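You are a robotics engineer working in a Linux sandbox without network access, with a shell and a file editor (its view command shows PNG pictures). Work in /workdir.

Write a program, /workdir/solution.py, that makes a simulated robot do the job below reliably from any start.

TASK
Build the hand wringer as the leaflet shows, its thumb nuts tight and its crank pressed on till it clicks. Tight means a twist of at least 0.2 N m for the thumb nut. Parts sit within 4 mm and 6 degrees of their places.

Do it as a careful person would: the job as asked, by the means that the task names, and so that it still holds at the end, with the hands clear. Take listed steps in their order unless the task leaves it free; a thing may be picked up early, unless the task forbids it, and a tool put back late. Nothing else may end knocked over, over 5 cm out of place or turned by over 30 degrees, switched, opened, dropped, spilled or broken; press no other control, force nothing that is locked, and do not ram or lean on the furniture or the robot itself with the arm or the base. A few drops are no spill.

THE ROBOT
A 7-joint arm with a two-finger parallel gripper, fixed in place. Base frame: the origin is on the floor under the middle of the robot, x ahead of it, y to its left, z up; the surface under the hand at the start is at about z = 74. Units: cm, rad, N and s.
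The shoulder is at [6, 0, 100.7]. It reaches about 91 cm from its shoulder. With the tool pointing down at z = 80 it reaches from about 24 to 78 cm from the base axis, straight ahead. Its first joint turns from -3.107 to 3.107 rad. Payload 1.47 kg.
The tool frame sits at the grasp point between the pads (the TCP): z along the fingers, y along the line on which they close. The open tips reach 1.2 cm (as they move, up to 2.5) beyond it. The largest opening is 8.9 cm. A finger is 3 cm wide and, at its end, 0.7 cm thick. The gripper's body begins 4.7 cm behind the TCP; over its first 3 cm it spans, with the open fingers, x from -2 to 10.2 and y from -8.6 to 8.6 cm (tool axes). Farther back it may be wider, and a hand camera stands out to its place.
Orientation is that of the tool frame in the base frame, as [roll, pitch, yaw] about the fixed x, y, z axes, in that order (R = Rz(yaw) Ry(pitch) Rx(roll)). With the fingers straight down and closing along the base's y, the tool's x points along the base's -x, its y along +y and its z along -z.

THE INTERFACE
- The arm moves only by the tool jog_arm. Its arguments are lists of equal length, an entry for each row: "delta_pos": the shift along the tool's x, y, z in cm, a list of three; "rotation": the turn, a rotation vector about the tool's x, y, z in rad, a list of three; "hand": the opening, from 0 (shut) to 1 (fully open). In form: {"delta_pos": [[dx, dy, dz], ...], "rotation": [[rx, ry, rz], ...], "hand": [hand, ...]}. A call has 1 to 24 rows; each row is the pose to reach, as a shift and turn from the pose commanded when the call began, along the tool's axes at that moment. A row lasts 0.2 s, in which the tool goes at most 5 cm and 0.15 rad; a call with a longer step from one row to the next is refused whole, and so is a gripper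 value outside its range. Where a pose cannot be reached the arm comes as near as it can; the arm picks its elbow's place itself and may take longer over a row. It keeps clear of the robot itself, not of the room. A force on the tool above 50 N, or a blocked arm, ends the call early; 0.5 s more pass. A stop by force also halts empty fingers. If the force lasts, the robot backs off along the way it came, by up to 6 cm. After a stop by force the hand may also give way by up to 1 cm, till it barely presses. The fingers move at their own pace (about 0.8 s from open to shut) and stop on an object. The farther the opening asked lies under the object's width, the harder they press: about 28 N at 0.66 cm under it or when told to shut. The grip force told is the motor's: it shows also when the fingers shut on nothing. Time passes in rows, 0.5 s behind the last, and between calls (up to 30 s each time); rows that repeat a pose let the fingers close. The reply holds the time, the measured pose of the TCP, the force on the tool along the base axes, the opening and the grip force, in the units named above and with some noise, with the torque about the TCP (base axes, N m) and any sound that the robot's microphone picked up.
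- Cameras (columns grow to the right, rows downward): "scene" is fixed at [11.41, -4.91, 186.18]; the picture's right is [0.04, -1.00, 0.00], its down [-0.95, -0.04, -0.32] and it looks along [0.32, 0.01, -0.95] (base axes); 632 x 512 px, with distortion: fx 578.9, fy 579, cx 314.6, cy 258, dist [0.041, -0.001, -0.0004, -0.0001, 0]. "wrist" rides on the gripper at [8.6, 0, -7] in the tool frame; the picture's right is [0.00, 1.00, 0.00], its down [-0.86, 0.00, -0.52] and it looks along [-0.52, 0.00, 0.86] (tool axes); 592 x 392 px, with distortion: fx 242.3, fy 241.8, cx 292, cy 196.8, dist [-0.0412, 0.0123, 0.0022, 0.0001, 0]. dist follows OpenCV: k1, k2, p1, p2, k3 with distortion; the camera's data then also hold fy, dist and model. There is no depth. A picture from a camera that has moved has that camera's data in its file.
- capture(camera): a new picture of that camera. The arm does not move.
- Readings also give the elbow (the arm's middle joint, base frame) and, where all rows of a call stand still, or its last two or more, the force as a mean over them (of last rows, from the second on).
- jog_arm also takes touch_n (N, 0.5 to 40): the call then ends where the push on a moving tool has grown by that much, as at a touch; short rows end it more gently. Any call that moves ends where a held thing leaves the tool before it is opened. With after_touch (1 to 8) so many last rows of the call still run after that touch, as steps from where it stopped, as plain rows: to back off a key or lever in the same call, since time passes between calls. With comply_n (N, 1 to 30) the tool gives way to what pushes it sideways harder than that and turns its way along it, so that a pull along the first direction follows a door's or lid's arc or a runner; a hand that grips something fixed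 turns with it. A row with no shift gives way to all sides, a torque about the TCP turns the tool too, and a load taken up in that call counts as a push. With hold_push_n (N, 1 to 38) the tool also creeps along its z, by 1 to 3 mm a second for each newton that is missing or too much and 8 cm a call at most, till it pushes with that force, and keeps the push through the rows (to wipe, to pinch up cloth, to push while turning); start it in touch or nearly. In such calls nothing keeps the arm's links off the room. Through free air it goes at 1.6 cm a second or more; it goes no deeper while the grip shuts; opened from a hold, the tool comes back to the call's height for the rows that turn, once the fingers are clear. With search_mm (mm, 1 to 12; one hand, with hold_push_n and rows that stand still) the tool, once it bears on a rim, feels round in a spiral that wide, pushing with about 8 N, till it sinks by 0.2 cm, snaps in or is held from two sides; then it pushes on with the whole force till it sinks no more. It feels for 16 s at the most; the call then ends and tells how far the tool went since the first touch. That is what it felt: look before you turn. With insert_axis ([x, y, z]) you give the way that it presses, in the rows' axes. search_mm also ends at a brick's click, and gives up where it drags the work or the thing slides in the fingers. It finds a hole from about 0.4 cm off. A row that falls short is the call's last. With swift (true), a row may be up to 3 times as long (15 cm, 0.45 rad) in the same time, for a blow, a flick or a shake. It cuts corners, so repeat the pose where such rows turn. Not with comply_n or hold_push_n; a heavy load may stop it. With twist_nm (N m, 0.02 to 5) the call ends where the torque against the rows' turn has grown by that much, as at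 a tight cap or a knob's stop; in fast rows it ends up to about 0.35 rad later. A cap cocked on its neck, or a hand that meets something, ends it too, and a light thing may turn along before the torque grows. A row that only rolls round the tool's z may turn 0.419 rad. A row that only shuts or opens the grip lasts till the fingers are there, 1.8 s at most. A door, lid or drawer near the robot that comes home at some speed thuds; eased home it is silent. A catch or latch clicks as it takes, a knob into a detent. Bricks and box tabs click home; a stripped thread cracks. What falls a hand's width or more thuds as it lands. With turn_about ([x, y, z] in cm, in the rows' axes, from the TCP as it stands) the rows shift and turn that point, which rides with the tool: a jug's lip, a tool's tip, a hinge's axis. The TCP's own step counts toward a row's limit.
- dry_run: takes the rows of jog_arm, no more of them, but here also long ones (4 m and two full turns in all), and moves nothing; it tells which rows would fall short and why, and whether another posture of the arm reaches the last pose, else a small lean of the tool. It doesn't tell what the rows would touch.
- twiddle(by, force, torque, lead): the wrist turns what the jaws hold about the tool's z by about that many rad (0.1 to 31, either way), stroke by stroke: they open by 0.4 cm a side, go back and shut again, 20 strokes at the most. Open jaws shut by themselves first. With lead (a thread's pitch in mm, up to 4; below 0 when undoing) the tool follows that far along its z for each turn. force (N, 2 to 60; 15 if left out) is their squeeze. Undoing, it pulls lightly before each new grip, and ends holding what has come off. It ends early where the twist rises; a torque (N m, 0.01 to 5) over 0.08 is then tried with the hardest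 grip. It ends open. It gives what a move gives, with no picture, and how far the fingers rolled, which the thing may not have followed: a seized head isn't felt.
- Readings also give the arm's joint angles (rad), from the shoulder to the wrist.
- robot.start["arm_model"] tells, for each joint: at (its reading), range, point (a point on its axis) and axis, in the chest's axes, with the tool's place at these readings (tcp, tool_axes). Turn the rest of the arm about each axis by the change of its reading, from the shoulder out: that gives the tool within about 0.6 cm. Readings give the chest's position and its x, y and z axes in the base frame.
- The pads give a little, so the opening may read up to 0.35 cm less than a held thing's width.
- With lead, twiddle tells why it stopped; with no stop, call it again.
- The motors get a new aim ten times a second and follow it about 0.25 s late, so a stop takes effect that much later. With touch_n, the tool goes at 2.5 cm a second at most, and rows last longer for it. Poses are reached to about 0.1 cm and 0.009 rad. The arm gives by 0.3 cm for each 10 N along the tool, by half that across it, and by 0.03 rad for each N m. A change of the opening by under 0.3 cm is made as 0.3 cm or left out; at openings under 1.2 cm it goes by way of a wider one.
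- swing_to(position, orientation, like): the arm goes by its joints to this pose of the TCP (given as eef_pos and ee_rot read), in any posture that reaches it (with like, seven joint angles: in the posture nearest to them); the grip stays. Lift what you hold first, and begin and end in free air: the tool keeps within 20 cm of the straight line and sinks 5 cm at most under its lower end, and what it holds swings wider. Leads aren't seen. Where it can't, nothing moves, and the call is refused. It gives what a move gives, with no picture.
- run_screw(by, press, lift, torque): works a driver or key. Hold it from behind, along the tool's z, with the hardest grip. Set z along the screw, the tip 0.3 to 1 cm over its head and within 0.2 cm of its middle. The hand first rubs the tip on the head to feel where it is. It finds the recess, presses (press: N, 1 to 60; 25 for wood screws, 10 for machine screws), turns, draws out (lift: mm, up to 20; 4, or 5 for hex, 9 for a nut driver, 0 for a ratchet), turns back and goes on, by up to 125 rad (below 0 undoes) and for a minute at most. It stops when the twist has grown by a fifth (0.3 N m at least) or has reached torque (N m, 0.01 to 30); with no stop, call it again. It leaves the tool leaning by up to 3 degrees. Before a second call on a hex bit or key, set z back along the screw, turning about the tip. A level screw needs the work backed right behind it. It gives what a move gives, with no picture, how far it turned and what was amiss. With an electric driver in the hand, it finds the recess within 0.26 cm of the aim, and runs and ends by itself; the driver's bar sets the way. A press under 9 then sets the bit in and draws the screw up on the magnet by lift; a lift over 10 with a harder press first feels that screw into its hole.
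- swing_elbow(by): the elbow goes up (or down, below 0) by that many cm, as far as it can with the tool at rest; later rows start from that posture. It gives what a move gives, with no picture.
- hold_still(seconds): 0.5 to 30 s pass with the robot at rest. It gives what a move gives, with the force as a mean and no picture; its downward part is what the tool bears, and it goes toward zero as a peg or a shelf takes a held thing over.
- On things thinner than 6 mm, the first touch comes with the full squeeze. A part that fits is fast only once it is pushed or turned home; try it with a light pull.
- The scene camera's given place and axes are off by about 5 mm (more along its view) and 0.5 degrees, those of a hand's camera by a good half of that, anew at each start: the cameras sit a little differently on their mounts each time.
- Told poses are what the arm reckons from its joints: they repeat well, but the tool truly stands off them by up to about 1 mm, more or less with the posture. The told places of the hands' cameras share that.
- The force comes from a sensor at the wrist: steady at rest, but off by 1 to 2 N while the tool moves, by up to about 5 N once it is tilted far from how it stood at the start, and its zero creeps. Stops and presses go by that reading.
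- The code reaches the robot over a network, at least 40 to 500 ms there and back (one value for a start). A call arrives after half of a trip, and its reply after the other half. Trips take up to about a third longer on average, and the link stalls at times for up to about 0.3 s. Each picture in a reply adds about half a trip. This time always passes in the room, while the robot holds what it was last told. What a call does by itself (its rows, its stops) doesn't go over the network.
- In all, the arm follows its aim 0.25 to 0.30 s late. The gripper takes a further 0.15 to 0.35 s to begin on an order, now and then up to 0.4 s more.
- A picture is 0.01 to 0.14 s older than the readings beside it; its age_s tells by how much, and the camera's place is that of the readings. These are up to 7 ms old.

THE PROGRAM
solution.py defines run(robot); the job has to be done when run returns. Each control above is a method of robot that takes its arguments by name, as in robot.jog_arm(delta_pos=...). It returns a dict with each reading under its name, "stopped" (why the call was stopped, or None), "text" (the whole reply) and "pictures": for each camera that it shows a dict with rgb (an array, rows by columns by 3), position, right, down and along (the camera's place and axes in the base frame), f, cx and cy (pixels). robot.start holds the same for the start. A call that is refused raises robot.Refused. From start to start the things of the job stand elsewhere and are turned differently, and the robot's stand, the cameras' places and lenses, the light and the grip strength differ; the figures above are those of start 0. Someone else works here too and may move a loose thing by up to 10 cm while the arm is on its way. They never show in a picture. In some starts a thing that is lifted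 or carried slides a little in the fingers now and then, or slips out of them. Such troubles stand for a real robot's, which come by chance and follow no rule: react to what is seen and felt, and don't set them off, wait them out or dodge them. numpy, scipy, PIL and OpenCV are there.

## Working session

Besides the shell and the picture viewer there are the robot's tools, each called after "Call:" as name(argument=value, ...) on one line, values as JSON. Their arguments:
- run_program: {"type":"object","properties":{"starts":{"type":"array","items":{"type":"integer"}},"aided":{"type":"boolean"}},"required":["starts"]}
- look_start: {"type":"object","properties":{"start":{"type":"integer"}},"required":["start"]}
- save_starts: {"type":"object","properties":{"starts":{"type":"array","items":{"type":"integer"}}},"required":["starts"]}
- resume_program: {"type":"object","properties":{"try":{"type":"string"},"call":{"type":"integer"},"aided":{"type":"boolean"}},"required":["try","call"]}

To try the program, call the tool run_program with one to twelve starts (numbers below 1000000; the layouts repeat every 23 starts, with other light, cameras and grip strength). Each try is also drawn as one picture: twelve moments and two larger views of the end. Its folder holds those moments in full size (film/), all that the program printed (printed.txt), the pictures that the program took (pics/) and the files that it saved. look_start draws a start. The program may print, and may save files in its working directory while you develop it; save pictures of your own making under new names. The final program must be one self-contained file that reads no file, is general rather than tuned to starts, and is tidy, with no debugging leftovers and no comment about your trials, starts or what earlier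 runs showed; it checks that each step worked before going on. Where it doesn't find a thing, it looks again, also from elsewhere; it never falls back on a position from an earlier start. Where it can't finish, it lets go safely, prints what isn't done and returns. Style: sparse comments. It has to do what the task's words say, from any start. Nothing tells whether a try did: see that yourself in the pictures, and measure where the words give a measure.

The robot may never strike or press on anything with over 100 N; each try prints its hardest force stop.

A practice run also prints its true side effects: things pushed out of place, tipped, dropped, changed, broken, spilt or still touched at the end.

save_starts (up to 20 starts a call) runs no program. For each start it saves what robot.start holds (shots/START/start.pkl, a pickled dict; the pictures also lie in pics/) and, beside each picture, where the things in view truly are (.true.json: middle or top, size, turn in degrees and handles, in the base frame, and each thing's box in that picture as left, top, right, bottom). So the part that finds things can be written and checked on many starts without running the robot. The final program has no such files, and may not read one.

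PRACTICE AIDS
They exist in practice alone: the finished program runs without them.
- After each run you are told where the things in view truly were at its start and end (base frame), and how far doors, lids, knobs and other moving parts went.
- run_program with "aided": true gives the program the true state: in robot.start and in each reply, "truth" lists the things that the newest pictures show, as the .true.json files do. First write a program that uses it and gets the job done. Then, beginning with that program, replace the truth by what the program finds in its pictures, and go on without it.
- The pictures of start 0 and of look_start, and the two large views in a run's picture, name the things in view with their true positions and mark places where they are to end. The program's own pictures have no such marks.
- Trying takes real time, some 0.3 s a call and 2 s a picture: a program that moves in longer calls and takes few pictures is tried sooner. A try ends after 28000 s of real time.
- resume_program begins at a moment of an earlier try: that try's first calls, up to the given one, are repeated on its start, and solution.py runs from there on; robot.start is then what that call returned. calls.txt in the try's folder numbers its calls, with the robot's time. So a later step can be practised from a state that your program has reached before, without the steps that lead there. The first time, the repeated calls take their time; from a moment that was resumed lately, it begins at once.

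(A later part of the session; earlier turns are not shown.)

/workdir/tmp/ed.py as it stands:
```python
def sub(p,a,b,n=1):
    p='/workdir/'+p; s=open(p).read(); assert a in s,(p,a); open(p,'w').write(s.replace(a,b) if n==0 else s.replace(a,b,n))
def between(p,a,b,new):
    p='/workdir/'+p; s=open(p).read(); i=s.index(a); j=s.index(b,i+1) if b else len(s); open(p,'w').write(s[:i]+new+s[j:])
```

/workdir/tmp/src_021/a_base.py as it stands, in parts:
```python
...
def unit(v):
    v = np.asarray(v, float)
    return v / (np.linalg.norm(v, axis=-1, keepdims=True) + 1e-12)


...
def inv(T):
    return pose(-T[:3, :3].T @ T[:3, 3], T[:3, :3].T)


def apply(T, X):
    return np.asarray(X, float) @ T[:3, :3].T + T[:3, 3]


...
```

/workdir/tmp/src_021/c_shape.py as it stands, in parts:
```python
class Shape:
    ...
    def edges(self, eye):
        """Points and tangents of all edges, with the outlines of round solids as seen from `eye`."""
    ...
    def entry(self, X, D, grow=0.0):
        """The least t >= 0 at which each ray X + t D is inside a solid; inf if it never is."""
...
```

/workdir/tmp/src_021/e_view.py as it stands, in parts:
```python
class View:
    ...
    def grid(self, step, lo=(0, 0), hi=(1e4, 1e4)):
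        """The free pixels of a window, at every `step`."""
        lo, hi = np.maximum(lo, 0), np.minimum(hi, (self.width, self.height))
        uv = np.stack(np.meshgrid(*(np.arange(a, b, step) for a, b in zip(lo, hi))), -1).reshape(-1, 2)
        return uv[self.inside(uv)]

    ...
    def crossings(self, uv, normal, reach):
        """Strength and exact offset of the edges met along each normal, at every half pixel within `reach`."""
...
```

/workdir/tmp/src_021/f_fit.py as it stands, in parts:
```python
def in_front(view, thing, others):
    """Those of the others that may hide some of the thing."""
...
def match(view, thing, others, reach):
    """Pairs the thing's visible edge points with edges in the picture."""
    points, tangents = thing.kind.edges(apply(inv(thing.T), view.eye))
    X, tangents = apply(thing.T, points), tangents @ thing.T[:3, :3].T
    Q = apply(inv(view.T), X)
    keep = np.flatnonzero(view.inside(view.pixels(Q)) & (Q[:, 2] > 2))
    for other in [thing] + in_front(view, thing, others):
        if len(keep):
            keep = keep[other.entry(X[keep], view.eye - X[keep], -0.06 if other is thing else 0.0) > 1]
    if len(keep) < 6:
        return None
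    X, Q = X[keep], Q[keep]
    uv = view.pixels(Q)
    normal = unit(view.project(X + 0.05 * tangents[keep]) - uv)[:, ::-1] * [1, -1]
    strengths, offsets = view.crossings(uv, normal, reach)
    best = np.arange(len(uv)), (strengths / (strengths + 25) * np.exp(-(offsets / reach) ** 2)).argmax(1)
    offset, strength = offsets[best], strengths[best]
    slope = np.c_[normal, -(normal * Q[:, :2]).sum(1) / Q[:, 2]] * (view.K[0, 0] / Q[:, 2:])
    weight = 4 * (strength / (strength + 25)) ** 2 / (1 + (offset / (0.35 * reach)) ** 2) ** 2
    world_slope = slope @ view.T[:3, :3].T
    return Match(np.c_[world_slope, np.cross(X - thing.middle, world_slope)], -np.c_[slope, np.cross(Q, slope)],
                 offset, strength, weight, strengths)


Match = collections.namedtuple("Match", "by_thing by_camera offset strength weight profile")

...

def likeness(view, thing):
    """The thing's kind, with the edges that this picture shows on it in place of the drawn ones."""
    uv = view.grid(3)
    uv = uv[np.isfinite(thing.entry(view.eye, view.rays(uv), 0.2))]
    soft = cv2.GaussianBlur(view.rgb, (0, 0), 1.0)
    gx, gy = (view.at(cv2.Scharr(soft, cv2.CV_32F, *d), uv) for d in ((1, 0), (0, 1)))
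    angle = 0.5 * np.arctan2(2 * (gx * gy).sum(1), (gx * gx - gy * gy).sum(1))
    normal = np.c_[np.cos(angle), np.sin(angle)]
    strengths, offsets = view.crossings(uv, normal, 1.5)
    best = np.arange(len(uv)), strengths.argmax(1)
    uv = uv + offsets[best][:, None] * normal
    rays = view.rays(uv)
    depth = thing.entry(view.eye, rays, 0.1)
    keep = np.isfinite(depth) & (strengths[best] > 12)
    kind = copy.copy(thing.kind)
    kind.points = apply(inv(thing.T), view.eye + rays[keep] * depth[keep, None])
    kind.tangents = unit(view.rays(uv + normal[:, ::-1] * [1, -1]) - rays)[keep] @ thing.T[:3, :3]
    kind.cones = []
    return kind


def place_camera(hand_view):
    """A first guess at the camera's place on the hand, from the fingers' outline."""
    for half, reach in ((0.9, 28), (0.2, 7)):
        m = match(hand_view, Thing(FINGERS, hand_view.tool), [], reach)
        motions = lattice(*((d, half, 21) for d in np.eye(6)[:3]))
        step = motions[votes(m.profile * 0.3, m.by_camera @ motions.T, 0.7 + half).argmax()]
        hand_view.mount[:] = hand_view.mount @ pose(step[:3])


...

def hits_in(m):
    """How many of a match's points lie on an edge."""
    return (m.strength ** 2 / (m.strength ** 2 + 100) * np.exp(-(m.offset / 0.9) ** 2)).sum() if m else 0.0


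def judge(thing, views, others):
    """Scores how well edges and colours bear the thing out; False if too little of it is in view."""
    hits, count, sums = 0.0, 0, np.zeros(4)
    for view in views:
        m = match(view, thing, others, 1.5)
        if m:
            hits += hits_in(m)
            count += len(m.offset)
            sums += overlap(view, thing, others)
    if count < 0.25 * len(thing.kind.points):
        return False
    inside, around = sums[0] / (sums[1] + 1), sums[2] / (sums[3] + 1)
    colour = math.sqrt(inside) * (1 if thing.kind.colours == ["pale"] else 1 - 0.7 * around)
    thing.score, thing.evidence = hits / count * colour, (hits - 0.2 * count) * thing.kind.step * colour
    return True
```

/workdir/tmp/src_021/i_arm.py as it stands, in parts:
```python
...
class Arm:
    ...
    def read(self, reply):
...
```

```bash
cd /workdir; export OMP_NUM_THREADS=1 OPENBLAS_NUM_THREADS=1; python3 - <<'E' && { ls -d runs/018* runs/021* | xargs -n1 basename | xargs -P2 -n1 python3 tmp/t33.py > tmp/t33.out 2>&1; grep -c ^ok tmp/t33.out; grep -v ^ok tmp/t33.out | sed 's/BAD //; s/  */ /g' | cut -c1-150 | head -60; }
exec(open('/workdir/tmp/ed.py').read())
p='src/f_fit.py'
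sub(p,'''                 offset, strength, weight, strengths)''','''                 offset, strength, weight, strengths, uv + offset[:, None] * normal)''')
sub(p,'"by_thing by_camera offset strength weight profile")','"by_thing by_camera offset strength weight profile pixel")')
between(p,'def likeness(','def place_camera','''def likeness(view, thing, others):
    """The thing's kind, with the edges that this picture shows on it in place of the drawn ones."""
    uv = view.grid(3)
    uv = uv[np.isfinite(thing.entry(view.eye, view.rays(uv), 0.2))]
    soft = cv2.GaussianBlur(view.rgb, (0, 0), 0.8)
    gx, gy = (cv2.Scharr(soft, cv2.CV_32F, *d) for d in ((1, 0), (0, 1)))
    xx, yy, xy = (view.at(cv2.GaussianBlur(g.sum(2), (0, 0), 2.0), uv) for g in (gx * gx, gy * gy, gx * gy))
    angle, straight = 0.5 * np.arctan2(2 * xy, xx - yy), np.hypot(2 * xy, xx - yy) > 0.7 * (xx + yy)
    normal = np.c_[np.cos(angle), np.sin(angle)]
    strengths, offsets = view.crossings(uv, normal, 1.5)
    best = np.arange(len(uv)), strengths.argmax(1)
    uv = uv + offsets[best][:, None] * normal
    rays = view.rays(uv)
    depth = thing.entry(view.eye, rays, 0.1)
    keep = np.isfinite(depth) & straight & (strengths[best] > 12)
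    for other in in_front(view, thing, others):
        keep &= other.entry(view.eye, rays, 0.25) > depth - 0.6
    kind = copy.copy(thing.kind)
    kind.points = apply(inv(thing.T), view.eye + rays[keep] * depth[keep, None])
    kind.tangents = unit(view.rays(uv + normal[:, ::-1] * [1, -1]) - rays)[keep] @ thing.T[:3, :3]
    kind.cones = []
    return kind


def edges_met(view, thing):
    """In how many small cells of the picture the thing's edges lie on edges."""
    m = match(view, thing, [], 1.5)
    cells = np.zeros((view.width // 3 + 1, view.height // 3 + 1))
    if m:
        np.maximum.at(cells, tuple((m.pixel // 3).astype(int).T), hits(m))
    return cells.sum()


''')
between(p,'def hits_in','def judge','''def hits(m):
    """How well each of a match's points lies on an edge, from 0 to 1."""
    return m.strength ** 2 / (m.strength ** 2 + 100) * np.exp(-(m.offset / 0.9) ** 2)


''')
sub(p,'hits, count, sums = 0.0','met, count, sums = 0.0'); sub(p,'hits += hits_in(m)','met += hits(m).sum()'); sub(p,'hits / count * colour, (hits - 0.2 * count)','met / count * colour, (met - 0.2 * count)')
E
```

```text
275
230 14 drip p 1115 [0.04 0.56] 0 | [0.43 0.66] [ 0. -0.04] -0.1 t0 | [0.64 1.03] [0. 0.55] -0.0 t0 3
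233 62 pressu 110 [0.07 0.2 ] 1 | [0.34 0.69] [ 0.05 -0.02] -1.2 t1 | [0.65 1.34] [0.06 0.25] 0.7 t1 1
253 21 drip p 843 [0.06 0.69] 0 | [0.35 0.5 ] [ 0.02 -0.05] -0.0 t0 | [0.55 1.04] [0.05 0.64] -0.4 t1 2
254 100 bridge 441 [-0.29 -0.05] 50 | [0.66 0.81] [-0.01 -0.03] -0.1 t50 | 0
255 42 wooden 260 [ 0.17 -0.11] 179 | [0.57 1.16] [-0.07 0.07] -1.5 t1 | 0
255 78 spring 32 [ 0. -0.2] 175 | [0.65 0.73] [-0.04 0.05] 0.1 t180 | [0.64 1.11] [-0.03 0. ] -2.0 t178 1
255 84 spring 63 [ 0.08 -0.01] 0 | [0.55 0.36] [0. 0.01] 0.4 t0 | 0
257 64 pressu 140 [0.1 0.51] 5 | [0.34 0.74] [-0.02 0.05] -0.2 t0 | [0.47 1.36] [0.04 0.31] -2.9 t3 1
257 82 spring 38 [-0.11 -0.09] 0 | [0.46 0.68] [-0.05 -0.01] -1.4 t1 | [0.73 0.79] [ 0.01 -0.1 ] 0.6 t1 2
257 96 spring 59 [-0.03 -0.15] 0 | [0.66 0.25] [ 0.05 -0.04] -0.2 t0 | [0.79 0.69] [-0.04 -0.1 ] -0.2 t0 2
257 121 bridge 316 [-0.24 0.61] 1 | [0.46 0.45] [-0.01 0.06] 0.1 t0 | [0.76 0.89] [-0.22 0.54] -0.8 t1 3
260 20 pedest 79 [-0.17 0.24] 1 | [0.86 0.8 ] [ 0.03 -0.02] -0.1 t0 | 0
260 49 wooden 143 [0.28 0. ] 1 | [0.74 0.93] [-0.02 0.01] -0.1 t0 | 0
260 91 spring 48 [-0.07 0.01] 1 | [0.58 0.42] [ 0.01 -0.01] 0.1 t0 | [0.7 0.75] [0.16 0.21] -3.5 t3 2
262 28 pedest 113 [0.04 0.2 ] 3 | [0.6 0.6] [ 0.15 -0.11] 0.1 t0 | [0.66 0.8 ] [0.17 0.19] 3.4 t3 2
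262 151 crank 233 [nan nan] None | [0.39 0.65] [-0.01 -0. ] -0.1 t90 | 0
264 30 pedest 64 [0.31 0.12] 4 | [0.38 0.64] [-0.01 -0.04] -0.4 t0 | [0.69 1.08] [0.12 0.28] 4.1 t4 1
264 42 pedest 88 [0.22 0.05] 3 | [0.59 0.6 ] [ 0.14 -0.1 ] 0.2 t0 | [0.86 0.9 ] [0.17 0.18] 3.6 t4 2
```

```bash
cd /workdir && wc -l src/*.py && cat tmp/mk.sh && cat src/a_base.py src/b_kin.py
```

```text
   95 src/a_base.py
   69 src/b_kin.py
  101 src/c_shape.py
  249 src/d_kinds.py
   42 src/e2_colour.py
   88 src/e_view.py
  214 src/f_fit.py
   87 src/g_find.py
  162 src/h_world.py
  167 src/i_arm.py
  222 src/j_sight.py
  185 src/k_plan.py
  309 src/l_job.py
 1990 total
cd /workdir; if [ "$1" = final ]; then cat src/*.py > solution.py; else cat src/*.py tmp/wrap.py > solution.py; fi; python3 -c "import runpy; runpy.run_path('solution.py')" && echo ok; rm -f log.txt; python3 -m pyflakes solution.py 2>/dev/null | head
import collections
import contextlib
import copy
import functools
import itertools
import math

import cv2
import numpy as np
from scipy import ndimage
from scipy.spatial.transform import Rotation

UP = np.array([0.0, 0.0, 1.0])
TABLE, BOARD, BED_TOP = 74.0, 0.9, 2.1
ROD_X, ROD_Y, ROD_TOP, COLLAR = 11.5, 3.0, 17.05, 15.1
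OPEN = 8.88
CAMERA = np.array([8.625, 0.0, -7.0])
CAMERA_TILT = 0.5434


class Trouble(Exception):
    """A step did not work."""


def unit(v):
    v = np.asarray(v, float)
    return v / (np.linalg.norm(v, axis=-1, keepdims=True) + 1e-12)


def wrap(a, period=2 * math.pi):
    return (a + period / 2) % period - period / 2


def turn(w):
    return cv2.Rodrigues(np.asarray(w, float))[0]


def rotvec(R):
    return Rotation.from_matrix(R).as_rotvec()


def rx(a):
    return turn([a, 0, 0])


def ry(a):
    return turn([0, a, 0])


def rz(a):
    return turn([0, 0, a])


def pose(p=(0, 0, 0), R=None):
    T = np.eye(4)
    T[:3, 3] = p
    if R is not None:
        T[:3, :3] = R
    return T


def inv(T):
    return pose(-T[:3, :3].T @ T[:3, 3], T[:3, :3].T)


def apply(T, X):
    return np.asarray(X, float) @ T[:3, :3].T + T[:3, 3]


def moved(T, d):
    return pose(T[:3, 3] + d, T[:3, :3])


def between(A, B, f):
    return pose(A[:3, 3] + f * (B[:3, 3] - A[:3, 3]), A[:3, :3] @ turn(f * rotvec(A[:3, :3].T @ B[:3, :3])))


def apart(A, B):
    return np.linalg.norm(A[:3, 3] - B[:3, 3]), np.linalg.norm(rotvec(A[:3, :3].T @ B[:3, :3]))


def heading(v):
    return math.atan2(v[1], v[0])


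def flat(a):
    return np.array([math.cos(a), math.sin(a), 0.0])


def downward(yaw, lean=0.0):
    """Tool axes with the camera facing `yaw` and the fingers leaning that way by `lean`."""
    return rz(yaw) @ ry(-lean) @ np.diag([-1.0, 1.0, -1.0])


LENS = pose(CAMERA, ry(-CAMERA_TILT) @ rz(math.pi / 2))


class Kinematics:
    def __init__(self, start):
        m = start["arm_model"]
        chest = pose(start["chest position"], np.array(start["chest axes"]).T)
        self.at = np.array(m["at"])
        self.lo, self.hi = np.array(m["range"]).T
        self.point = apply(chest, m["point"])
        self.axis = unit(np.array(m["axis"]) @ chest[:3, :3].T)
        u, _, vt = np.linalg.svd(np.array(m["tool_axes"]).T)
        self.tool = chest @ pose(m["tcp"], u @ vt)
        self.shoulder = self.point[1]

    def forward(self, q):
        R, t = np.eye(3), np.zeros(3)
        points, axes = np.zeros((7, 3)), np.zeros((7, 3))
        for i in range(7):
            points[i], axes[i] = R @ self.point[i] + t, R @ self.axis[i]
            R = R @ turn(self.axis[i] * (q[i] - self.at[i]))
            t = points[i] - R @ self.point[i]
        return pose(t, R) @ self.tool, points, axes

    def links(self, q):
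        """The forearm and wrist as balls [x, y, z, radius]."""
        T, points, _ = self.forward(q)
        wrist = points[5] + (points[6] - points[5]) @ (np.eye(3) - np.outer(T[:3, 2], T[:3, 2]))
        X = np.vstack([np.linspace(points[3], points[5], 6), wrist])
        return np.c_[X, np.full(len(X), 6.5)]

    def descend(self, T, q, rest, margin, anyway=False):
        lo, hi = self.lo + margin, self.hi - margin
        lo[3], hi[3] = 0.68, 2.75
        pull = np.array([0.0, 0.0, 1.0, 0.0, 0.3, 0.0, 0.0])
        q = np.clip(q, lo, hi)
        for i in range(60):
            F, points, axes = self.forward(q)
            e = np.r_[(T[:3, 3] - F[:3, 3]) / 30, cv2.Rodrigues(T[:3, :3] @ F[:3, :3].T)[0].ravel()]
            if i > 12 and e @ e < 1e-7:
                return q
            J = np.vstack([np.cross(axes, F[:3, 3] - points).T / 30, axes.T])
            want = 0.5 * pull * (rest - q) * (i < 12)
            free = np.ones(7)
            for _ in range(3):
                A = J * free
                dq = want * free + A.T @ np.linalg.solve(A @ A.T + 1e-3 * np.eye(6), e - A @ want)
                stuck = ((q <= lo) & (dq < 0)) | ((q >= hi) & (dq > 0))
                if not stuck.any():
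                    break
                free[stuck] = 0
            q = np.clip(q + dq * min(1.0, 0.4 / (np.abs(dq).max() + 1e-9)), lo, hi)
        return q if anyway else None

    def solve(self, T, near=None, margin=0.3):
        """Elbow-up joint angles for a tool pose, well inside the limits; None if there are none."""
        out = heading(T[:3, 3] - self.shoulder)
        roll = wrap(out - heading(T[:3, 0]))
        seeds = [(0.0, roll)]
        if abs(roll) > 2.2:
            seeds += [(s * 0.7, s * 2.5) for s in (-1, 1)] + [(-s * 0.7, s * 2.5) for s in (-1, 1)]
        best, best_cost = None, np.inf
        for swivel, q7 in seeds:
            rest = np.array([out, 0.3, swivel, 1.6, 0.0, 1.2, q7])
            q = self.descend(T, rest.copy(), rest, margin)
            if q is not None:
                cost = abs(q[2]) + abs(q[4]) + (0 if near is None else 0.3 * np.abs(q - near).max())
                if cost < best_cost:
                    best, best_cost = q, cost
        return best
```

```bash
cd /workdir && cat src/c_shape.py src/d_kinds.py
```

```text
class Shape:
    """A part's edges, round outlines and solids, in its own axes."""

    def __init__(self, step=0.3):
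        self.step = step
        self.points, self.tangents = np.zeros((0, 3)), np.zeros((0, 3))
        self.cones, self.boxes, self.rounds = [], [], []

    def add(self, points, tangents):
        self.points = np.vstack([self.points, points])
        self.tangents = np.vstack([self.tangents, np.broadcast_to(tangents, points.shape)])

    def fractions(self, length):
        n = max(2, int(length / self.step + 0.37))
        return ((np.arange(n) + 0.7) / (n + 0.4))[:, None]

    def line(self, a, b):
        a, b = np.array(a, float), np.array(b, float)
        self.add(a + (b - a) * self.fractions(np.linalg.norm(b - a)), unit(b - a))

    def ring(self, centre, axis, radius, start=0.0, sweep=2 * math.pi, n=24):
        u, v = np.eye(3)[(axis + 1) % 3], np.eye(3)[(axis + 2) % 3]
        a = (start + sweep * (np.arange(n) + 0.5) / n)[:, None]
        self.add(centre + radius * (np.cos(a) * u + np.sin(a) * v), np.cos(a) * v - np.sin(a) * u)

    def outline(self, corners, z):
        for a, b in zip(corners, corners[1:] + corners[:1]):
            self.line((*a, z), (*b, z))

    def prism(self, corners, lo, hi):
        self.outline(corners, lo)
        self.outline(corners, hi)
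        for c in corners:
            self.line((*c, lo), (*c, hi))

    def box(self, lo, hi):
        self.boxes.append((np.array(lo, float), np.array(hi, float)))

    def rod(self, centre, axis, lo, hi, radius, end_radius=None, rings=(0, 1)):
        ends = [np.array(centre, float) + np.eye(3)[axis] * t for t in (lo, hi)]
        radii = (radius, end_radius or radius)
        f = self.fractions(hi - lo)
        self.cones.append((ends[0] + (ends[1] - ends[0]) * f, axis, radii[0] + (radii[1] - radii[0]) * f))
        self.rounds.append((np.array(centre, float), axis, lo, hi, sum(radii) / 2))
        for i in rings:
            self.ring(ends[i], axis, radii[i], n=24 if radius > 0.6 else 12)

    def edges(self, eye):
        """Points and tangents of all edges, with the outlines of round solids as seen from `eye`."""
        points, tangents = [self.points], [self.tangents]
        for spine, axis, radius in self.cones:
            a = np.eye(3)[axis]
            d = (eye - spine[0]) * (1 - a)
            s = np.minimum(radius / (np.linalg.norm(d) + 1e-9), 1.0)
            d = unit(d)
            side = np.cross(a, d)
            for sign in (-1, 1):
                points.append(spine + radius * (s * d + sign * np.sqrt(1 - s * s) * side))
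                tangents.append(np.broadcast_to(a, spine.shape))
        return np.vstack(points), np.vstack(tangents)

    def entry(self, X, D, grow=0.0):
        """The least t >= 0 at which each ray X + t D is inside a solid; inf if it never is."""
        D = np.where(np.abs(D) < 1e-9, 1e-9, D)
        X = np.broadcast_to(X, D.shape)
        best = np.full(len(D), np.inf)
        for lo, hi in self.boxes:
            g = np.maximum(grow, (lo - hi) * 0.45)
            a, b = (lo - g - X) / D, (hi + g - X) / D
            near, far = np.maximum(np.minimum(a, b).max(1), 0), np.maximum(a, b).min(1)
            best = np.where(near < far, np.minimum(best, near), best)
        for centre, axis, lo, hi, radius in self.rounds:
            Y = X - centre
            i, j = (axis + 1) % 3, (axis + 2) % 3
            A = D[:, i] ** 2 + D[:, j] ** 2
            B = D[:, i] * Y[:, i] + D[:, j] * Y[:, j]
            root = np.sqrt(np.maximum(B * B - A * (Y[:, i] ** 2 + Y[:, j] ** 2 - (radius + grow) ** 2), 0))
            a, b = (lo - grow - Y[:, axis]) / D[:, axis], (hi + grow - Y[:, axis]) / D[:, axis]
            near = np.maximum(np.maximum(np.minimum(a, b), (-B - root) / A), 0)
            far = np.minimum(np.maximum(a, b), (-B + root) / A)
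            best = np.where(near < far, np.minimum(best, near), best)
        return best

    def distance(self, X):
        """Distance of points from the solids, negative inside."""
        best = np.full(len(X), np.inf)
        for lo, hi in self.boxes:
            d = np.maximum(lo - X, X - hi)
            best = np.minimum(best, np.linalg.norm(np.maximum(d, 0), axis=1) + np.minimum(d.max(1), 0))
        for centre, axis, lo, hi, radius in self.rounds:
            Y = X - centre
            a = np.maximum(lo - Y[:, axis], Y[:, axis] - hi)
            r = np.hypot(Y[:, (axis + 1) % 3], Y[:, (axis + 2) % 3]) - radius
            best = np.minimum(best, np.hypot(np.maximum(a, 0), np.maximum(r, 0)) + np.minimum(np.maximum(a, r), 0))
        return best


def rectangle(x, y):
    return [(-x, -y), (x, -y), (x, y), (-x, y)]


# The closing direction (None: any across the part's axis), the width, and where the fingertips may go:
# spots on the part, with shifts across the fingers and along them.
Grip = collections.namedtuple("Grip", "across width spots sideways deeper", defaults=((0.0,), (0.0,)))


class Kind(Shape):
    """A kind of part: its shape, colours, ways of lying, like turns and places to grip."""

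    def __init__(self, name, count, colours, step, axis=None):
        super().__init__(step)
        self.name, self.count, self.colours, self.axis = name, count, colours.split(), axis
        self.rests, self.twins, self.grips = [np.eye(3)], [np.eye(3), rz(math.pi)], []
        self.lookalike = None

    def hull(self):
        points = [np.array(list(itertools.product(*zip(lo, hi)))) for lo, hi in self.boxes]
        rims = Shape()
        for centre, axis, lo, hi, radius in self.rounds:
            for t in (lo, hi):
                rims.ring(centre + np.eye(3)[axis] * t, axis, radius, start=-math.pi / 16, n=16)
        return np.vstack(points + [rims.points])

    def middle(self):
        return (self.hull.min(0) + self.hull.max(0)) / 2

    def radius(self):
        return np.linalg.norm(self.hull - self.middle, axis=1).max()

    def skin(self):
        return np.vstack([self.hull, self.edges(np.array([70.0, 80.0, 90.0]))[0][::3]])

    def marrow(self):
        X = self.middle + np.ptp(self.hull, axis=0) * (np.random.default_rng(0).random((1500, 3)) - 0.5)
        return X[self.distance(X) < -0.18][:120]

    def resting(self, R, xy, level):
        """The pose with axes R whose middle is over xy and whose lowest point is at `level`."""
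        return pose([*(np.asarray(xy[:2]) - (R @ self.middle)[:2]), level - (self.hull @ R[2]).min()], R)


def make_bed():
    k = Kind("bed", 1, "green", 0.6)
    k.box((-14.5, -6.5, 0), (14.5, 6.5, 2.0))
    k.outline(rectangle(14.43, 6.45), 2.0)
    k.outline(rectangle(9.37, 3.17), 2.36)
    k.outline(rectangle(9.11, 2.91), 2.36)
    for x, y in rectangle(ROD_X, ROD_Y):
        k.rod((x, y, 0), 2, 2.0, ROD_TOP, 0.4, rings=(1,))
    return k


def make_pan():
    k = Kind("drip pan", 1, "pale", 0.5)
    k.box((-8.98, -2.82, 0), (8.98, 2.82, 1.52))
    k.outline(rectangle(8.98, 2.79), 0)
    k.outline(rectangle(8.98, 2.79), 1.52)
    k.outline(rectangle(8.7, 2.58), 1.52)
    k.grips = [Grip(1, 5.6, [(0, 0, 0.7)], (0.0, 1.5))]
    return k


def make_block(name, colour, height, grooves):
    k = Kind(name, 2, colour, 0.3)
    k.box((-1.08, -4.15, 0), (1.08, 4.15, height))
    k.prism(rectangle(1.08, 4.17), 0, height)
    for z, side in itertools.product((0, height), (-1, 1)):
        k.ring((0, side * ROD_Y, z), 2, 0.44, n=12)
        if z in grooves:
            k.line((-1.08, side * 0.56, z), (1.08, side * 0.56, z))
    for z, x in itertools.product(grooves, (-1.08, 1.08)):
        k.ring((x, 0, z), 0, 0.56, math.pi * (z > 0), math.pi, n=6)
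    k.rests += [ry(math.pi / 2), rx(math.pi / 2)]
    depths = sorted({round(z, 1) for z in (height - 0.7, height - 1.3, height / 2, 0.7)})
    k.grips = [Grip(0, 2.2, [(0, y, z) for y in (0, -1.3, 1.3, -2.6, 2.6) for z in depths]),
               Grip(1, 8.25, [(0, 0, z) for z in depths], (0.0, -0.7, 0.7), (0.0, 0.6))]
    return k


def make_pedestal():
    k = make_block("pedestal block", "green", 4.93, [4.93])
    k.rests.append(ry(math.pi))
    k.lookalike = pose((0, 0, 4.93), ry(math.pi))
    return k


def make_wood():
    k = make_block("wooden block", "brown", 4.03, [0, 4.03])
    k.twins += [rx(math.pi), ry(math.pi)]
    return k


def make_pressure():
    k = make_block("pressure block", "red", 1.72, [0])
    k.box((-1.03, -1.27, 1.03), (1.03, 1.27, 3.51))
    k.prism(rectangle(1.03, 1.25), 1.72, 3.51)
    k.grips.append(Grip(0, 2.15, [(0, 0, 2.3)]))
    return k


def make_roller(name, colour, end):
    k = Kind(name, 1, colour, 0.5, axis=0)
    k.rod((0, 0, 0), 0, -9.68, 9.68, 2.0)
    k.rod((0, 0, 0), 0, -10.15, 10.15, 0.8, rings=())
    k.rod((0, 0, 0), 0, -12.87, end, 0.5)
    k.grips = [Grip(None, 4.0, [(0, 0, 0)], (1.5, 0.0), (1.0,))]
    return k


def make_drive():
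    k = make_roller("drive roller", "pale", 16.2)
    k.rod((0, 0, 0), 0, 14.28, COLLAR, 0.85)
    k.twins, k.lookalike = [np.eye(3)], pose(R=rz(math.pi))
    return k


def make_idle():
    return make_roller("idle roller", "tan", 12.87)


def make_bridge():
    k = Kind("bridge", 1, "red", 0.4)
    half = [(10.4, -1.5), (10.4, -4.18), (12.6, -4.18), (12.6, 4.18), (10.4, 4.18), (10.4, 1.5)]
    k.prism(half + [(-x, -y) for x, y in half], 0, 0.66)
    k.prism(rectangle(7.42, 0.65), 0.66, 2.42)
    k.box((-12.6, -1.5, 0), (12.6, 1.5, 0.8))
    k.box((10.4, -4.2, 0), (12.6, 4.2, 0.8))
    k.box((-12.6, -4.2, 0), (-10.4, 4.2, 0.8))
    k.box((-7.5, -0.7, 0), (7.5, 0.7, 2.6))
    for x, y in rectangle(ROD_X, ROD_Y):
        k.ring((x, y, 0.66), 2, 0.45, n=12)
    k.grips = [Grip(1, 1.4, [(0, 0, z) for z in (1.1, 1.5, 1.9)])]
    return k


def make_spring():
    k = Kind("spring", 4, "black", 0.2, axis=2)
    k.rod((0, 0, 0), 2, 0, 2.25, 0.72)
    k.rests.append(ry(math.pi / 2))
    k.twins = [np.eye(3), rx(math.pi)]
    k.grips = [Grip(None, 1.5, [(0, 0, 1.15)], (0.0, -0.5, 0.5, -1.0, 1.0), (0.0, 0.45))]
    return k


def make_nut():
    k = Kind("thumb nut", 4, "brass", 0.2, axis=2)
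    k.rod((0, 0, 0), 2, 0.43, 1.54, 1.28)
    k.rod((0, 0, 0), 2, 0, 0.43, 0.84, rings=(0,))
    for z in (0, 1.54):
        k.ring((0, 0, z), 2, 0.38, n=12)
    k.rests += [ry(math.pi / 2), ry(math.pi)]
    k.grips = [Grip(None, 2.6, [(0, 0, 1.0)], (0.0, -0.5, 0.5, -1.0, 1.0), (0.0, 0.45))]
    k.twins, k.lookalike = [np.eye(3)], pose((0, 0, 1.54), ry(math.pi))
    return k


def make_crank():
    k = Kind("crank", 1, "red brown", 0.25)
    k.rod((0, 0, 0), 0, 0, 1.83, 1.06)
    k.ring((0, 0, 0), 0, 0.61, n=12)
    k.box((0.92, -0.7, -4.6), (1.52, 0.7, 0))
    for x, y in itertools.product((0.92, 1.52), (-0.7, 0.7)):
        k.line((x, y, -0.9), (x, y, -3.9))
    k.rod((0, 0, -4.6), 0, 0.84, 1.56, 0.95)
    k.rod((0, 0, -4.6), 0, 1.7, 3.0, 0.75, 0.88, rings=())
    k.rod((0, 0, -4.6), 0, 3.0, 4.5, 0.88, 1.0, rings=())
    k.rod((0, 0, -4.6), 0, 4.5, 6.0, 1.0, 1.05, rings=())
    k.rod((0, 0, -4.6), 0, 6.0, 6.47, 0.86, rings=(1,))
    k.rests = [rx(math.pi / 2), rx(-math.pi / 2)]
    k.grips = [Grip(2, 6.7, [(x, 0, -2.27) for x in (1.8, 2.2)], deeper=(0.67,))]
    k.twins = [np.eye(3)]
    return k


def make_leaflet():
    k = Kind("leaflet", 1, "pale", 0.8)
    k.box((0, -21, 0), (0.4, 21, 29.7))
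    for y, z in ((-21, 0.2), (21, 29.7)):
        k.line((0, -21, z), (0, 21, z))
        k.line((0, y, 0), (0, y, 29.7))
    k.rests = [ry(math.pi / 6)]
    k.twins = [np.eye(3)]
    return k


def make_fingers():
    """The outline of the open fingers, in the tool's axes."""
    k = Kind("fingers", 1, "black", 0.1)
    k.box((-2, -5, -8), (3, 5, -4.7))
    for side in (-1, 1):
        k.line((1.56, side * 4.7, 1.01), (1.56, side * 5.1, 1.01))
        k.line((1.1, side * 4.39, 0.97), (-1.1, side * 4.39, 0.97))
        k.line((-1.3, side * 4.39, 0.8), (-1.3, side * 4.39, -1.2))
        k.line((1.56, side * 5.15, 1.0), (1.56, side * 5.15, 0.0))
    return k


def make_board(name, half_width, pegs=(), chocks=()):
    k = Kind(name, 1, "wood", 0.8)
    k.box((-17, -half_width, 0), (17, half_width, BOARD))
    k.outline(rectangle(17, half_width), BOARD)
    for y in pegs:
        k.rod((2.5, y, 0), 2, BOARD, BOARD + 1.0, 0.25, rings=(1,))
        k.twins, k.lookalike = [np.eye(3)], pose(R=rz(math.pi))
    studs = [(2.5, y) for y in pegs] + [corner for x in (6, 8) for y in chocks for corner in rectangle(x, y)]
    k.studs = np.array([(x, y, BOARD + 0.4) for x, y in studs])
    return k


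BED, PAN, BRIDGE, CRANK, LEAFLET = make_bed(), make_pan(), make_bridge(), make_crank(), make_leaflet()
PEDESTAL, WOOD, PRESSURE = make_pedestal(), make_wood(), make_pressure()
DRIVE, IDLE, SPRING, NUT = make_drive(), make_idle(), make_spring(), make_nut()
FINGERS = make_fingers()
BOARDS = [make_board("roller board", 15, chocks=(3, 6, 10, 13)),
          make_board("parts board", 13, pegs=(-8.7, -2.9, 2.9, 8.7))]
SCENERY = [LEAFLET] + BOARDS
PARTS = [BRIDGE, DRIVE, IDLE, PAN, PEDESTAL, WOOD, PRESSURE, CRANK, NUT, SPRING]


class Thing:
    def __init__(self, kind, T):
        self.kind, self.T = kind, T
        self.score, self.evidence, self.seat = 0.0, 0.0, None

    @property
    def middle(self):
        return apply(self.T, self.kind.middle)

    def distance(self, X):
        return self.kind.distance(apply(inv(self.T), X))

    def beyond(self, xy):
        """How far points lie outside the footprint of a board or the bed."""
        return (np.abs((xy - self.T[:2, 3]) @ self.T[:2, :2]) - self.kind.boxes[0][1][:2]).max(-1)

    def entry(self, X, D, grow=0.0):
        back = inv(self.T)
        return self.kind.entry(apply(back, X), D @ back[:3, :3].T, grow)

    def clashes(self, other):
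        if np.linalg.norm(self.middle - other.middle) > self.kind.radius + other.kind.radius:
            return False
        return any(b.distance(apply(a.T, a.kind.marrow)).min() < -0.15 for a, b in ((self, other), (other, self)))
```

```bash
cd /workdir && cat src/e_view.py src/f_fit.py
```

```text
class View:
    """A picture with its camera. `mount` corrects the told place of the camera."""

    def __init__(self, picture, mount, shift):
        self.rgb = np.asarray(picture["rgb"], np.float32)
        u, _, vt = np.linalg.svd(np.array([picture["right"], picture["down"], picture["along"]], float).T)
        self.told = pose(np.asarray(picture["position"], float) - shift, u @ vt)
        self.tool = self.told @ inv(LENS)
        self.K = np.array([[picture["f"], 0, picture["cx"] - 0.5],
                           [0, picture.get("fy", picture["f"]), picture["cy"] - 0.5], [0, 0, 1.0]])
        self.dist = np.array(picture.get("dist", np.zeros(5)), float)
        self.mount = mount
        self.height, self.width = self.rgb.shape[:2]
        self.free = np.ones((self.height, self.width), bool)
        self.colours = None

    @property
    def T(self):
        return self.told @ self.mount

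    @property
    def eye(self):
        return self.T[:3, 3]

    def hide_hand(self, opening):
        balls = hand_balls(round(opening, 1))
        balls = balls[(balls[:, 0] < 1.6) & (balls[:, 2] > -6.5) & (np.abs(balls[:, 1]) > opening / 2 - 0.1)]
        Q = apply(inv(LENS @ self.mount), balls[:, :3])
        ahead = Q[:, 2] > 1.5
        Q, radii = Q[ahead], balls[ahead, 3]
        mask = np.ones(self.free.shape, np.uint8)
        for centre, radius in zip(self.pixels(Q), (radii + 0.15) * self.K[0, 0] / Q[:, 2] + 1):
            cv2.circle(mask, tuple(np.rint(centre).astype(int).tolist()), int(radius), 0, -1)
        self.free = cv2.morphologyEx(mask, cv2.MORPH_OPEN, np.ones((9, 9), np.uint8)) > 0
        self.free[int(0.9 * self.height):] = False

    def pixels(self, Q):
        z = np.maximum(Q[..., 2], 1e-3)
        x, y = np.clip(Q[..., 0] / z, -2, 2), np.clip(Q[..., 1] / z, -2, 2)
        k1, k2, p1, p2, k3 = self.dist
        r2 = x * x + y * y
        f = 1 + r2 * (k1 + r2 * (k2 + r2 * k3))
        u = x * f + 2 * p1 * x * y + p2 * (r2 + 2 * x * x)
        v = y * f + p1 * (r2 + 2 * y * y) + 2 * p2 * x * y
        return np.stack([u * self.K[0, 0] + self.K[0, 2], v * self.K[1, 1] + self.K[1, 2]], -1)

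    def project(self, X):
        return self.pixels(apply(inv(self.T), X))

    def rays(self, uv):
        xy = cv2.undistortPoints(np.asarray(uv, float).reshape(-1, 1, 2), self.K, self.dist).reshape(-1, 2)
        return np.c_[xy, np.ones(len(xy))] @ self.T[:3, :3].T

    def on_level(self, uv, z):
        d, eye = self.rays(uv), self.T[:3, 3]
        return eye + d * ((z - eye[2]) / np.minimum(d[:, 2:], -1e-3))

    def inside(self, uv, border=4):
        ok = ((uv[..., 0] >= border) & (uv[..., 0] < self.width - border)
              & (uv[..., 1] >= border) & (uv[..., 1] < self.height - border))
        return ok & self.at(self.free, uv)

    def grid(self, step, lo=(0, 0), hi=(1e4, 1e4)):
        """The free pixels of a window, at every `step`."""
        lo, hi = np.maximum(lo, 0), np.minimum(hi, (self.width, self.height))
        uv = np.stack(np.meshgrid(*(np.arange(a, b, step) for a, b in zip(lo, hi))), -1).reshape(-1, 2)
        return uv[self.inside(uv)]

    def at(self, image, uv):
        return image[np.clip(np.rint(uv[..., 1]), 0, self.height - 1).astype(int),
                     np.clip(np.rint(uv[..., 0]), 0, self.width - 1).astype(int)]

    def crossings(self, uv, normal, reach):
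        """Strength and exact offset of the edges met along each normal, at every half pixel within `reach`."""
        n = int(2 * reach) + 4
        s = np.arange(-n, n + 1) * 0.5
        along = normal[:, ::-1] * [1, -1]
        profile = 0
        for t in (-1.0, 0.0, 1.0):
            m = ((uv + t * along)[:, None] + s[:, None] * normal[:, None]).astype(np.float32)
            profile = profile + cv2.remap(self.rgb, m, None, cv2.INTER_CUBIC, borderMode=cv2.BORDER_REPLICATE) / 3
        a, b = profile[:, 3:], profile[:, :-3]
        g = np.linalg.norm(a - b, axis=2) / np.sqrt((a + b).mean(2).clip(0) / 200 + 0.15)
        left, mid, right = g[:, :-2], g[:, 1:-1], g[:, 2:]
        fine = np.clip(0.25 * (right - left) / np.maximum(2 * mid - left - right, 1e-3), -0.25, 0.25)
        return mid * ((mid >= left) & (mid > right)), (s[3:] + s[:-3])[1:-1] / 2 + fine


def in_front(view, thing, others):
    """Those of the others that may hide some of the thing."""
    ray = thing.middle - view.eye
    found = []
    for other in others:
        d = other.middle - view.eye
        f = np.clip(d @ ray / (ray @ ray), 0, 1)
        if other is not thing and np.linalg.norm(d - f * ray) < other.kind.radius + thing.kind.radius:
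            found.append(other)
    return found


def match(view, thing, others, reach):
    """Pairs the thing's visible edge points with edges in the picture."""
    points, tangents = thing.kind.edges(apply(inv(thing.T), view.eye))
    X, tangents = apply(thing.T, points), tangents @ thing.T[:3, :3].T
    Q = apply(inv(view.T), X)
    keep = np.flatnonzero(view.inside(view.pixels(Q)) & (Q[:, 2] > 2))
    for other in [thing] + in_front(view, thing, others):
        if len(keep):
            keep = keep[other.entry(X[keep], view.eye - X[keep], -0.06 if other is thing else 0.0) > 1]
    if len(keep) < 6:
        return None
    X, Q = X[keep], Q[keep]
    uv = view.pixels(Q)
    normal = unit(view.project(X + 0.05 * tangents[keep]) - uv)[:, ::-1] * [1, -1]
    strengths, offsets = view.crossings(uv, normal, reach)
    best = np.arange(len(uv)), (strengths / (strengths + 25) * np.exp(-(offsets / reach) ** 2)).argmax(1)
    offset, strength = offsets[best], strengths[best]
    slope = np.c_[normal, -(normal * Q[:, :2]).sum(1) / Q[:, 2]] * (view.K[0, 0] / Q[:, 2:])
    weight = 4 * (strength / (strength + 25)) ** 2 / (1 + (offset / (0.35 * reach)) ** 2) ** 2
    world_slope = slope @ view.T[:3, :3].T
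    return Match(np.c_[world_slope, np.cross(X - thing.middle, world_slope)], -np.c_[slope, np.cross(Q, slope)],
                 offset, strength, weight, strengths, uv + offset[:, None] * normal)


Match = collections.namedtuple("Match", "by_thing by_camera offset strength weight profile pixel")


def lattice(*spans):
    """All small motions [shift, turn] on a grid; each span is (direction, half its range, steps)."""
    steps = np.meshgrid(*(np.linspace(-half, half, n) for _, half, n in spans))
    return np.stack(steps, -1).reshape(-1, len(spans)) @ np.array([d for d, _, _ in spans])


def votes(profile, shifts, blur):
    """For each column of pixel shifts, how much edge the points then lie on."""
    support = ndimage.gaussian_filter1d(profile ** 2 / (profile ** 2 + 400), 2 * blur, axis=1, mode="constant")
    support[:, [0, -1]] = 0
    n = support.shape[1]
    return np.take_along_axis(support, (2 * shifts + n / 2).astype(np.int32).clip(0, n - 1), 1).sum(0)


def leap(thing, views, others, motions, reach, blur=1.0):
    """Moves the thing by that one of the motions which puts most of its edges on edges."""
    tally = np.zeros(len(motions))
    for view in views:
        m = match(view, thing, others, reach)
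        if m:
            tally += votes(m.profile, m.by_thing.astype(np.float32) @ motions.T.astype(np.float32), blur)
    if tally.any():
        nudge(thing, motions[tally.argmax()])


def firmness(shift, tilt, height=None, spin=None):
    """How firmly a pose is kept, from the spreads that it may have."""
    return np.diag(1 / np.array([shift, shift, height or shift, tilt, tilt, spin or tilt]) ** 2)


def slackness(tool, sideways, deeper, tilt):
    """How firmly a held part keeps its pose: it can only slide and turn between the pads."""
    axes = np.kron(np.eye(2), tool[:3, :3])
    return axes @ np.diag(1 / np.array([sideways, 0.02, deeper, 0.005, tilt, 0.005]) ** 2) @ axes.T


def anchor(thing, home, firm):
    """Normal equations that draw a thing towards the pose `home`."""
    error = np.r_[apply(home, thing.kind.middle) - thing.middle, rotvec(home[:3, :3] @ thing.T[:3, :3].T)]
    A = firm.copy()
    if thing.kind.axis is not None:
        A[3:, 3:] += 1e7 * np.outer(thing.T[:3, thing.kind.axis], thing.T[:3, thing.kind.axis])
    return A, firm @ error


def nudge(thing, x):
    middle, R = thing.middle + x[:3], turn(x[3:]) @ thing.T[:3, :3]
    thing.T = pose(middle - R @ thing.kind.middle, R)


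def refine(thing, views, others, firm, reaches=(4, 3, 2, 1.5, 1.5)):
    home = thing.T
    for reach in reaches:
        A, b = anchor(thing, home, firm)
        for view in views:
            m = match(view, thing, others, reach)
            if m:
                A += m.by_thing.T @ (m.by_thing * m.weight[:, None])
                b += m.by_thing.T @ (m.weight * m.offset)
        nudge(thing, np.linalg.solve(A, b))


def likeness(view, thing, others):
    """The thing's kind, with the edges that this picture shows on it in place of the drawn ones."""
    uv = view.grid(3)
    uv = uv[np.isfinite(thing.entry(view.eye, view.rays(uv), 0.2))]
    soft = cv2.GaussianBlur(view.rgb, (0, 0), 0.8)
    gx, gy = (cv2.Scharr(soft, cv2.CV_32F, *d) for d in ((1, 0), (0, 1)))
    xx, yy, xy = (view.at(cv2.GaussianBlur(g.sum(2), (0, 0), 2.0), uv) for g in (gx * gx, gy * gy, gx * gy))
    angle, straight = 0.5 * np.arctan2(2 * xy, xx - yy), np.hypot(2 * xy, xx - yy) > 0.7 * (xx + yy)
    normal = np.c_[np.cos(angle), np.sin(angle)]
    strengths, offsets = view.crossings(uv, normal, 1.5)
    best = np.arange(len(uv)), strengths.argmax(1)
    uv = uv + offsets[best][:, None] * normal
    rays = view.rays(uv)
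    depth = thing.entry(view.eye, rays, 0.1)
    keep = np.isfinite(depth) & straight & (strengths[best] > 12)
    for other in in_front(view, thing, others):
        keep &= other.entry(view.eye, rays, 0.25) > depth - 0.6
    kind = copy.copy(thing.kind)
    kind.points = apply(inv(thing.T), view.eye + rays[keep] * depth[keep, None])
    kind.tangents = unit(view.rays(uv + normal[:, ::-1] * [1, -1]) - rays)[keep] @ thing.T[:3, :3]
    kind.cones = []
    return kind


def edges_met(view, thing):
    """In how many small cells of the picture the thing's edges lie on edges."""
    m = match(view, thing, [], 1.5)
    cells = np.zeros((view.width // 3 + 1, view.height // 3 + 1))
    if m:
        np.maximum.at(cells, tuple((m.pixel // 3).astype(int).T), hits(m))
    return cells.sum()


def place_camera(hand_view):
    """A first guess at the camera's place on the hand, from the fingers' outline."""
    for half, reach in ((0.9, 28), (0.2, 7)):
        m = match(hand_view, Thing(FINGERS, hand_view.tool), [], reach)
        motions = lattice(*((d, half, 21) for d in np.eye(6)[:3]))
        step = motions[votes(m.profile * 0.3, m.by_camera @ motions.T, 0.7 + half).argmax()]
        hand_view.mount[:] = hand_view.mount @ pose(step[:3])


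def calibrate(hand_view, things, views, others, reaches):
    """Fits the camera's place on the hand to the fingers' outline, together with the poses of level things."""
    mount, homes, fingers = hand_view.mount, [t.T for t in things], Thing(FINGERS, hand_view.tool)
    for reach in reaches:
        A, b = np.zeros((6 + 6 * len(things),) * 2), np.zeros(6 + 6 * len(things))
        A[:6, :6] = firmness(0.5, 0.004)
        b[:6] = -A[:6, :6] @ np.r_[mount[:3, 3], rotvec(mount[:3, :3])]
        m = match(hand_view, fingers, [], reach)
        A[:6, :6] += m.by_camera.T @ (m.by_camera * m.weight[:, None])
        b[:6] += m.by_camera.T @ (m.weight * m.offset)
        for i, (thing, home) in enumerate(zip(things, homes)):
            own = np.arange(6) + 6 + 6 * i
            both = np.r_[:6, own]
            A[np.ix_(own, own)], b[own] = anchor(thing, home, firmness(1.0, 1e-4, spin=0.1))
            for view in views:
                m = match(view, thing, others, reach)
                if m:
                    J = np.c_[m.by_camera, m.by_thing]
                    A[np.ix_(both, both)] += 0.2 * J.T @ (J * m.weight[:, None])
                    b[both] += 0.2 * J.T @ (m.weight * m.offset)
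        x = np.linalg.solve(A, b).reshape(-1, 6)
        mount[:] = mount @ pose(x[0, :3], turn(x[0, 3:]))
        for thing, step in zip(things, x[1:]):
            nudge(thing, step)


def overlap(view, thing, others):
    """Pixel sums: the thing's colour inside its outline, the outline's area, and its colour in a rim around."""
    Q = apply(inv(view.T) @ thing.T, thing.kind.hull)
    uv = view.pixels(Q[Q[:, 2] > 1])
    if len(uv) == 0:
        return np.zeros(4)
    lo, hi = uv.min(0) - 8, uv.max(0) + 8
    step = max(1.0, math.sqrt(np.prod(np.minimum(hi - lo, 500)) / 1200))
    uv = view.grid(step, lo, hi)
    if len(uv) == 0:
        return np.zeros(4)
    rays = view.rays(uv)
    near, inner = thing.entry(view.eye, rays, 0.4), thing.entry(view.eye, rays)
    depth, body = np.where(np.isfinite(inner), inner, near), np.isfinite(inner)
    rim = np.isfinite(near) & ~body
    for other in in_front(view, thing, others):
        hit = other.entry(view.eye, rays, 0.05)
        body &= hit > depth - 0.2
        rim &= (hit > depth - 0.2) if set(other.kind.colours).isdisjoint(thing.kind.colours) else np.isinf(hit)
    colour = tint(view.at(view.colours, uv), thing.kind)
    return step ** 2 * np.array([colour[body].sum(), body.sum(), colour[rim].sum(), rim.sum()])


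def hits(m):
    """How well each of a match's points lies on an edge, from 0 to 1."""
    return m.strength ** 2 / (m.strength ** 2 + 100) * np.exp(-(m.offset / 0.9) ** 2)


def judge(thing, views, others):
    """Scores how well edges and colours bear the thing out; False if too little of it is in view."""
    met, count, sums = 0.0, 0, np.zeros(4)
    for view in views:
        m = match(view, thing, others, 1.5)
        if m:
            met += hits(m).sum()
            count += len(m.offset)
            sums += overlap(view, thing, others)
    if count < 0.25 * len(thing.kind.points):
        return False
    inside, around = sums[0] / (sums[1] + 1), sums[2] / (sums[3] + 1)
    colour = math.sqrt(inside) * (1 if thing.kind.colours == ["pale"] else 1 - 0.7 * around)
    thing.score, thing.evidence = met / count * colour, (met - 0.2 * count) * thing.kind.step * colour
    return True
```

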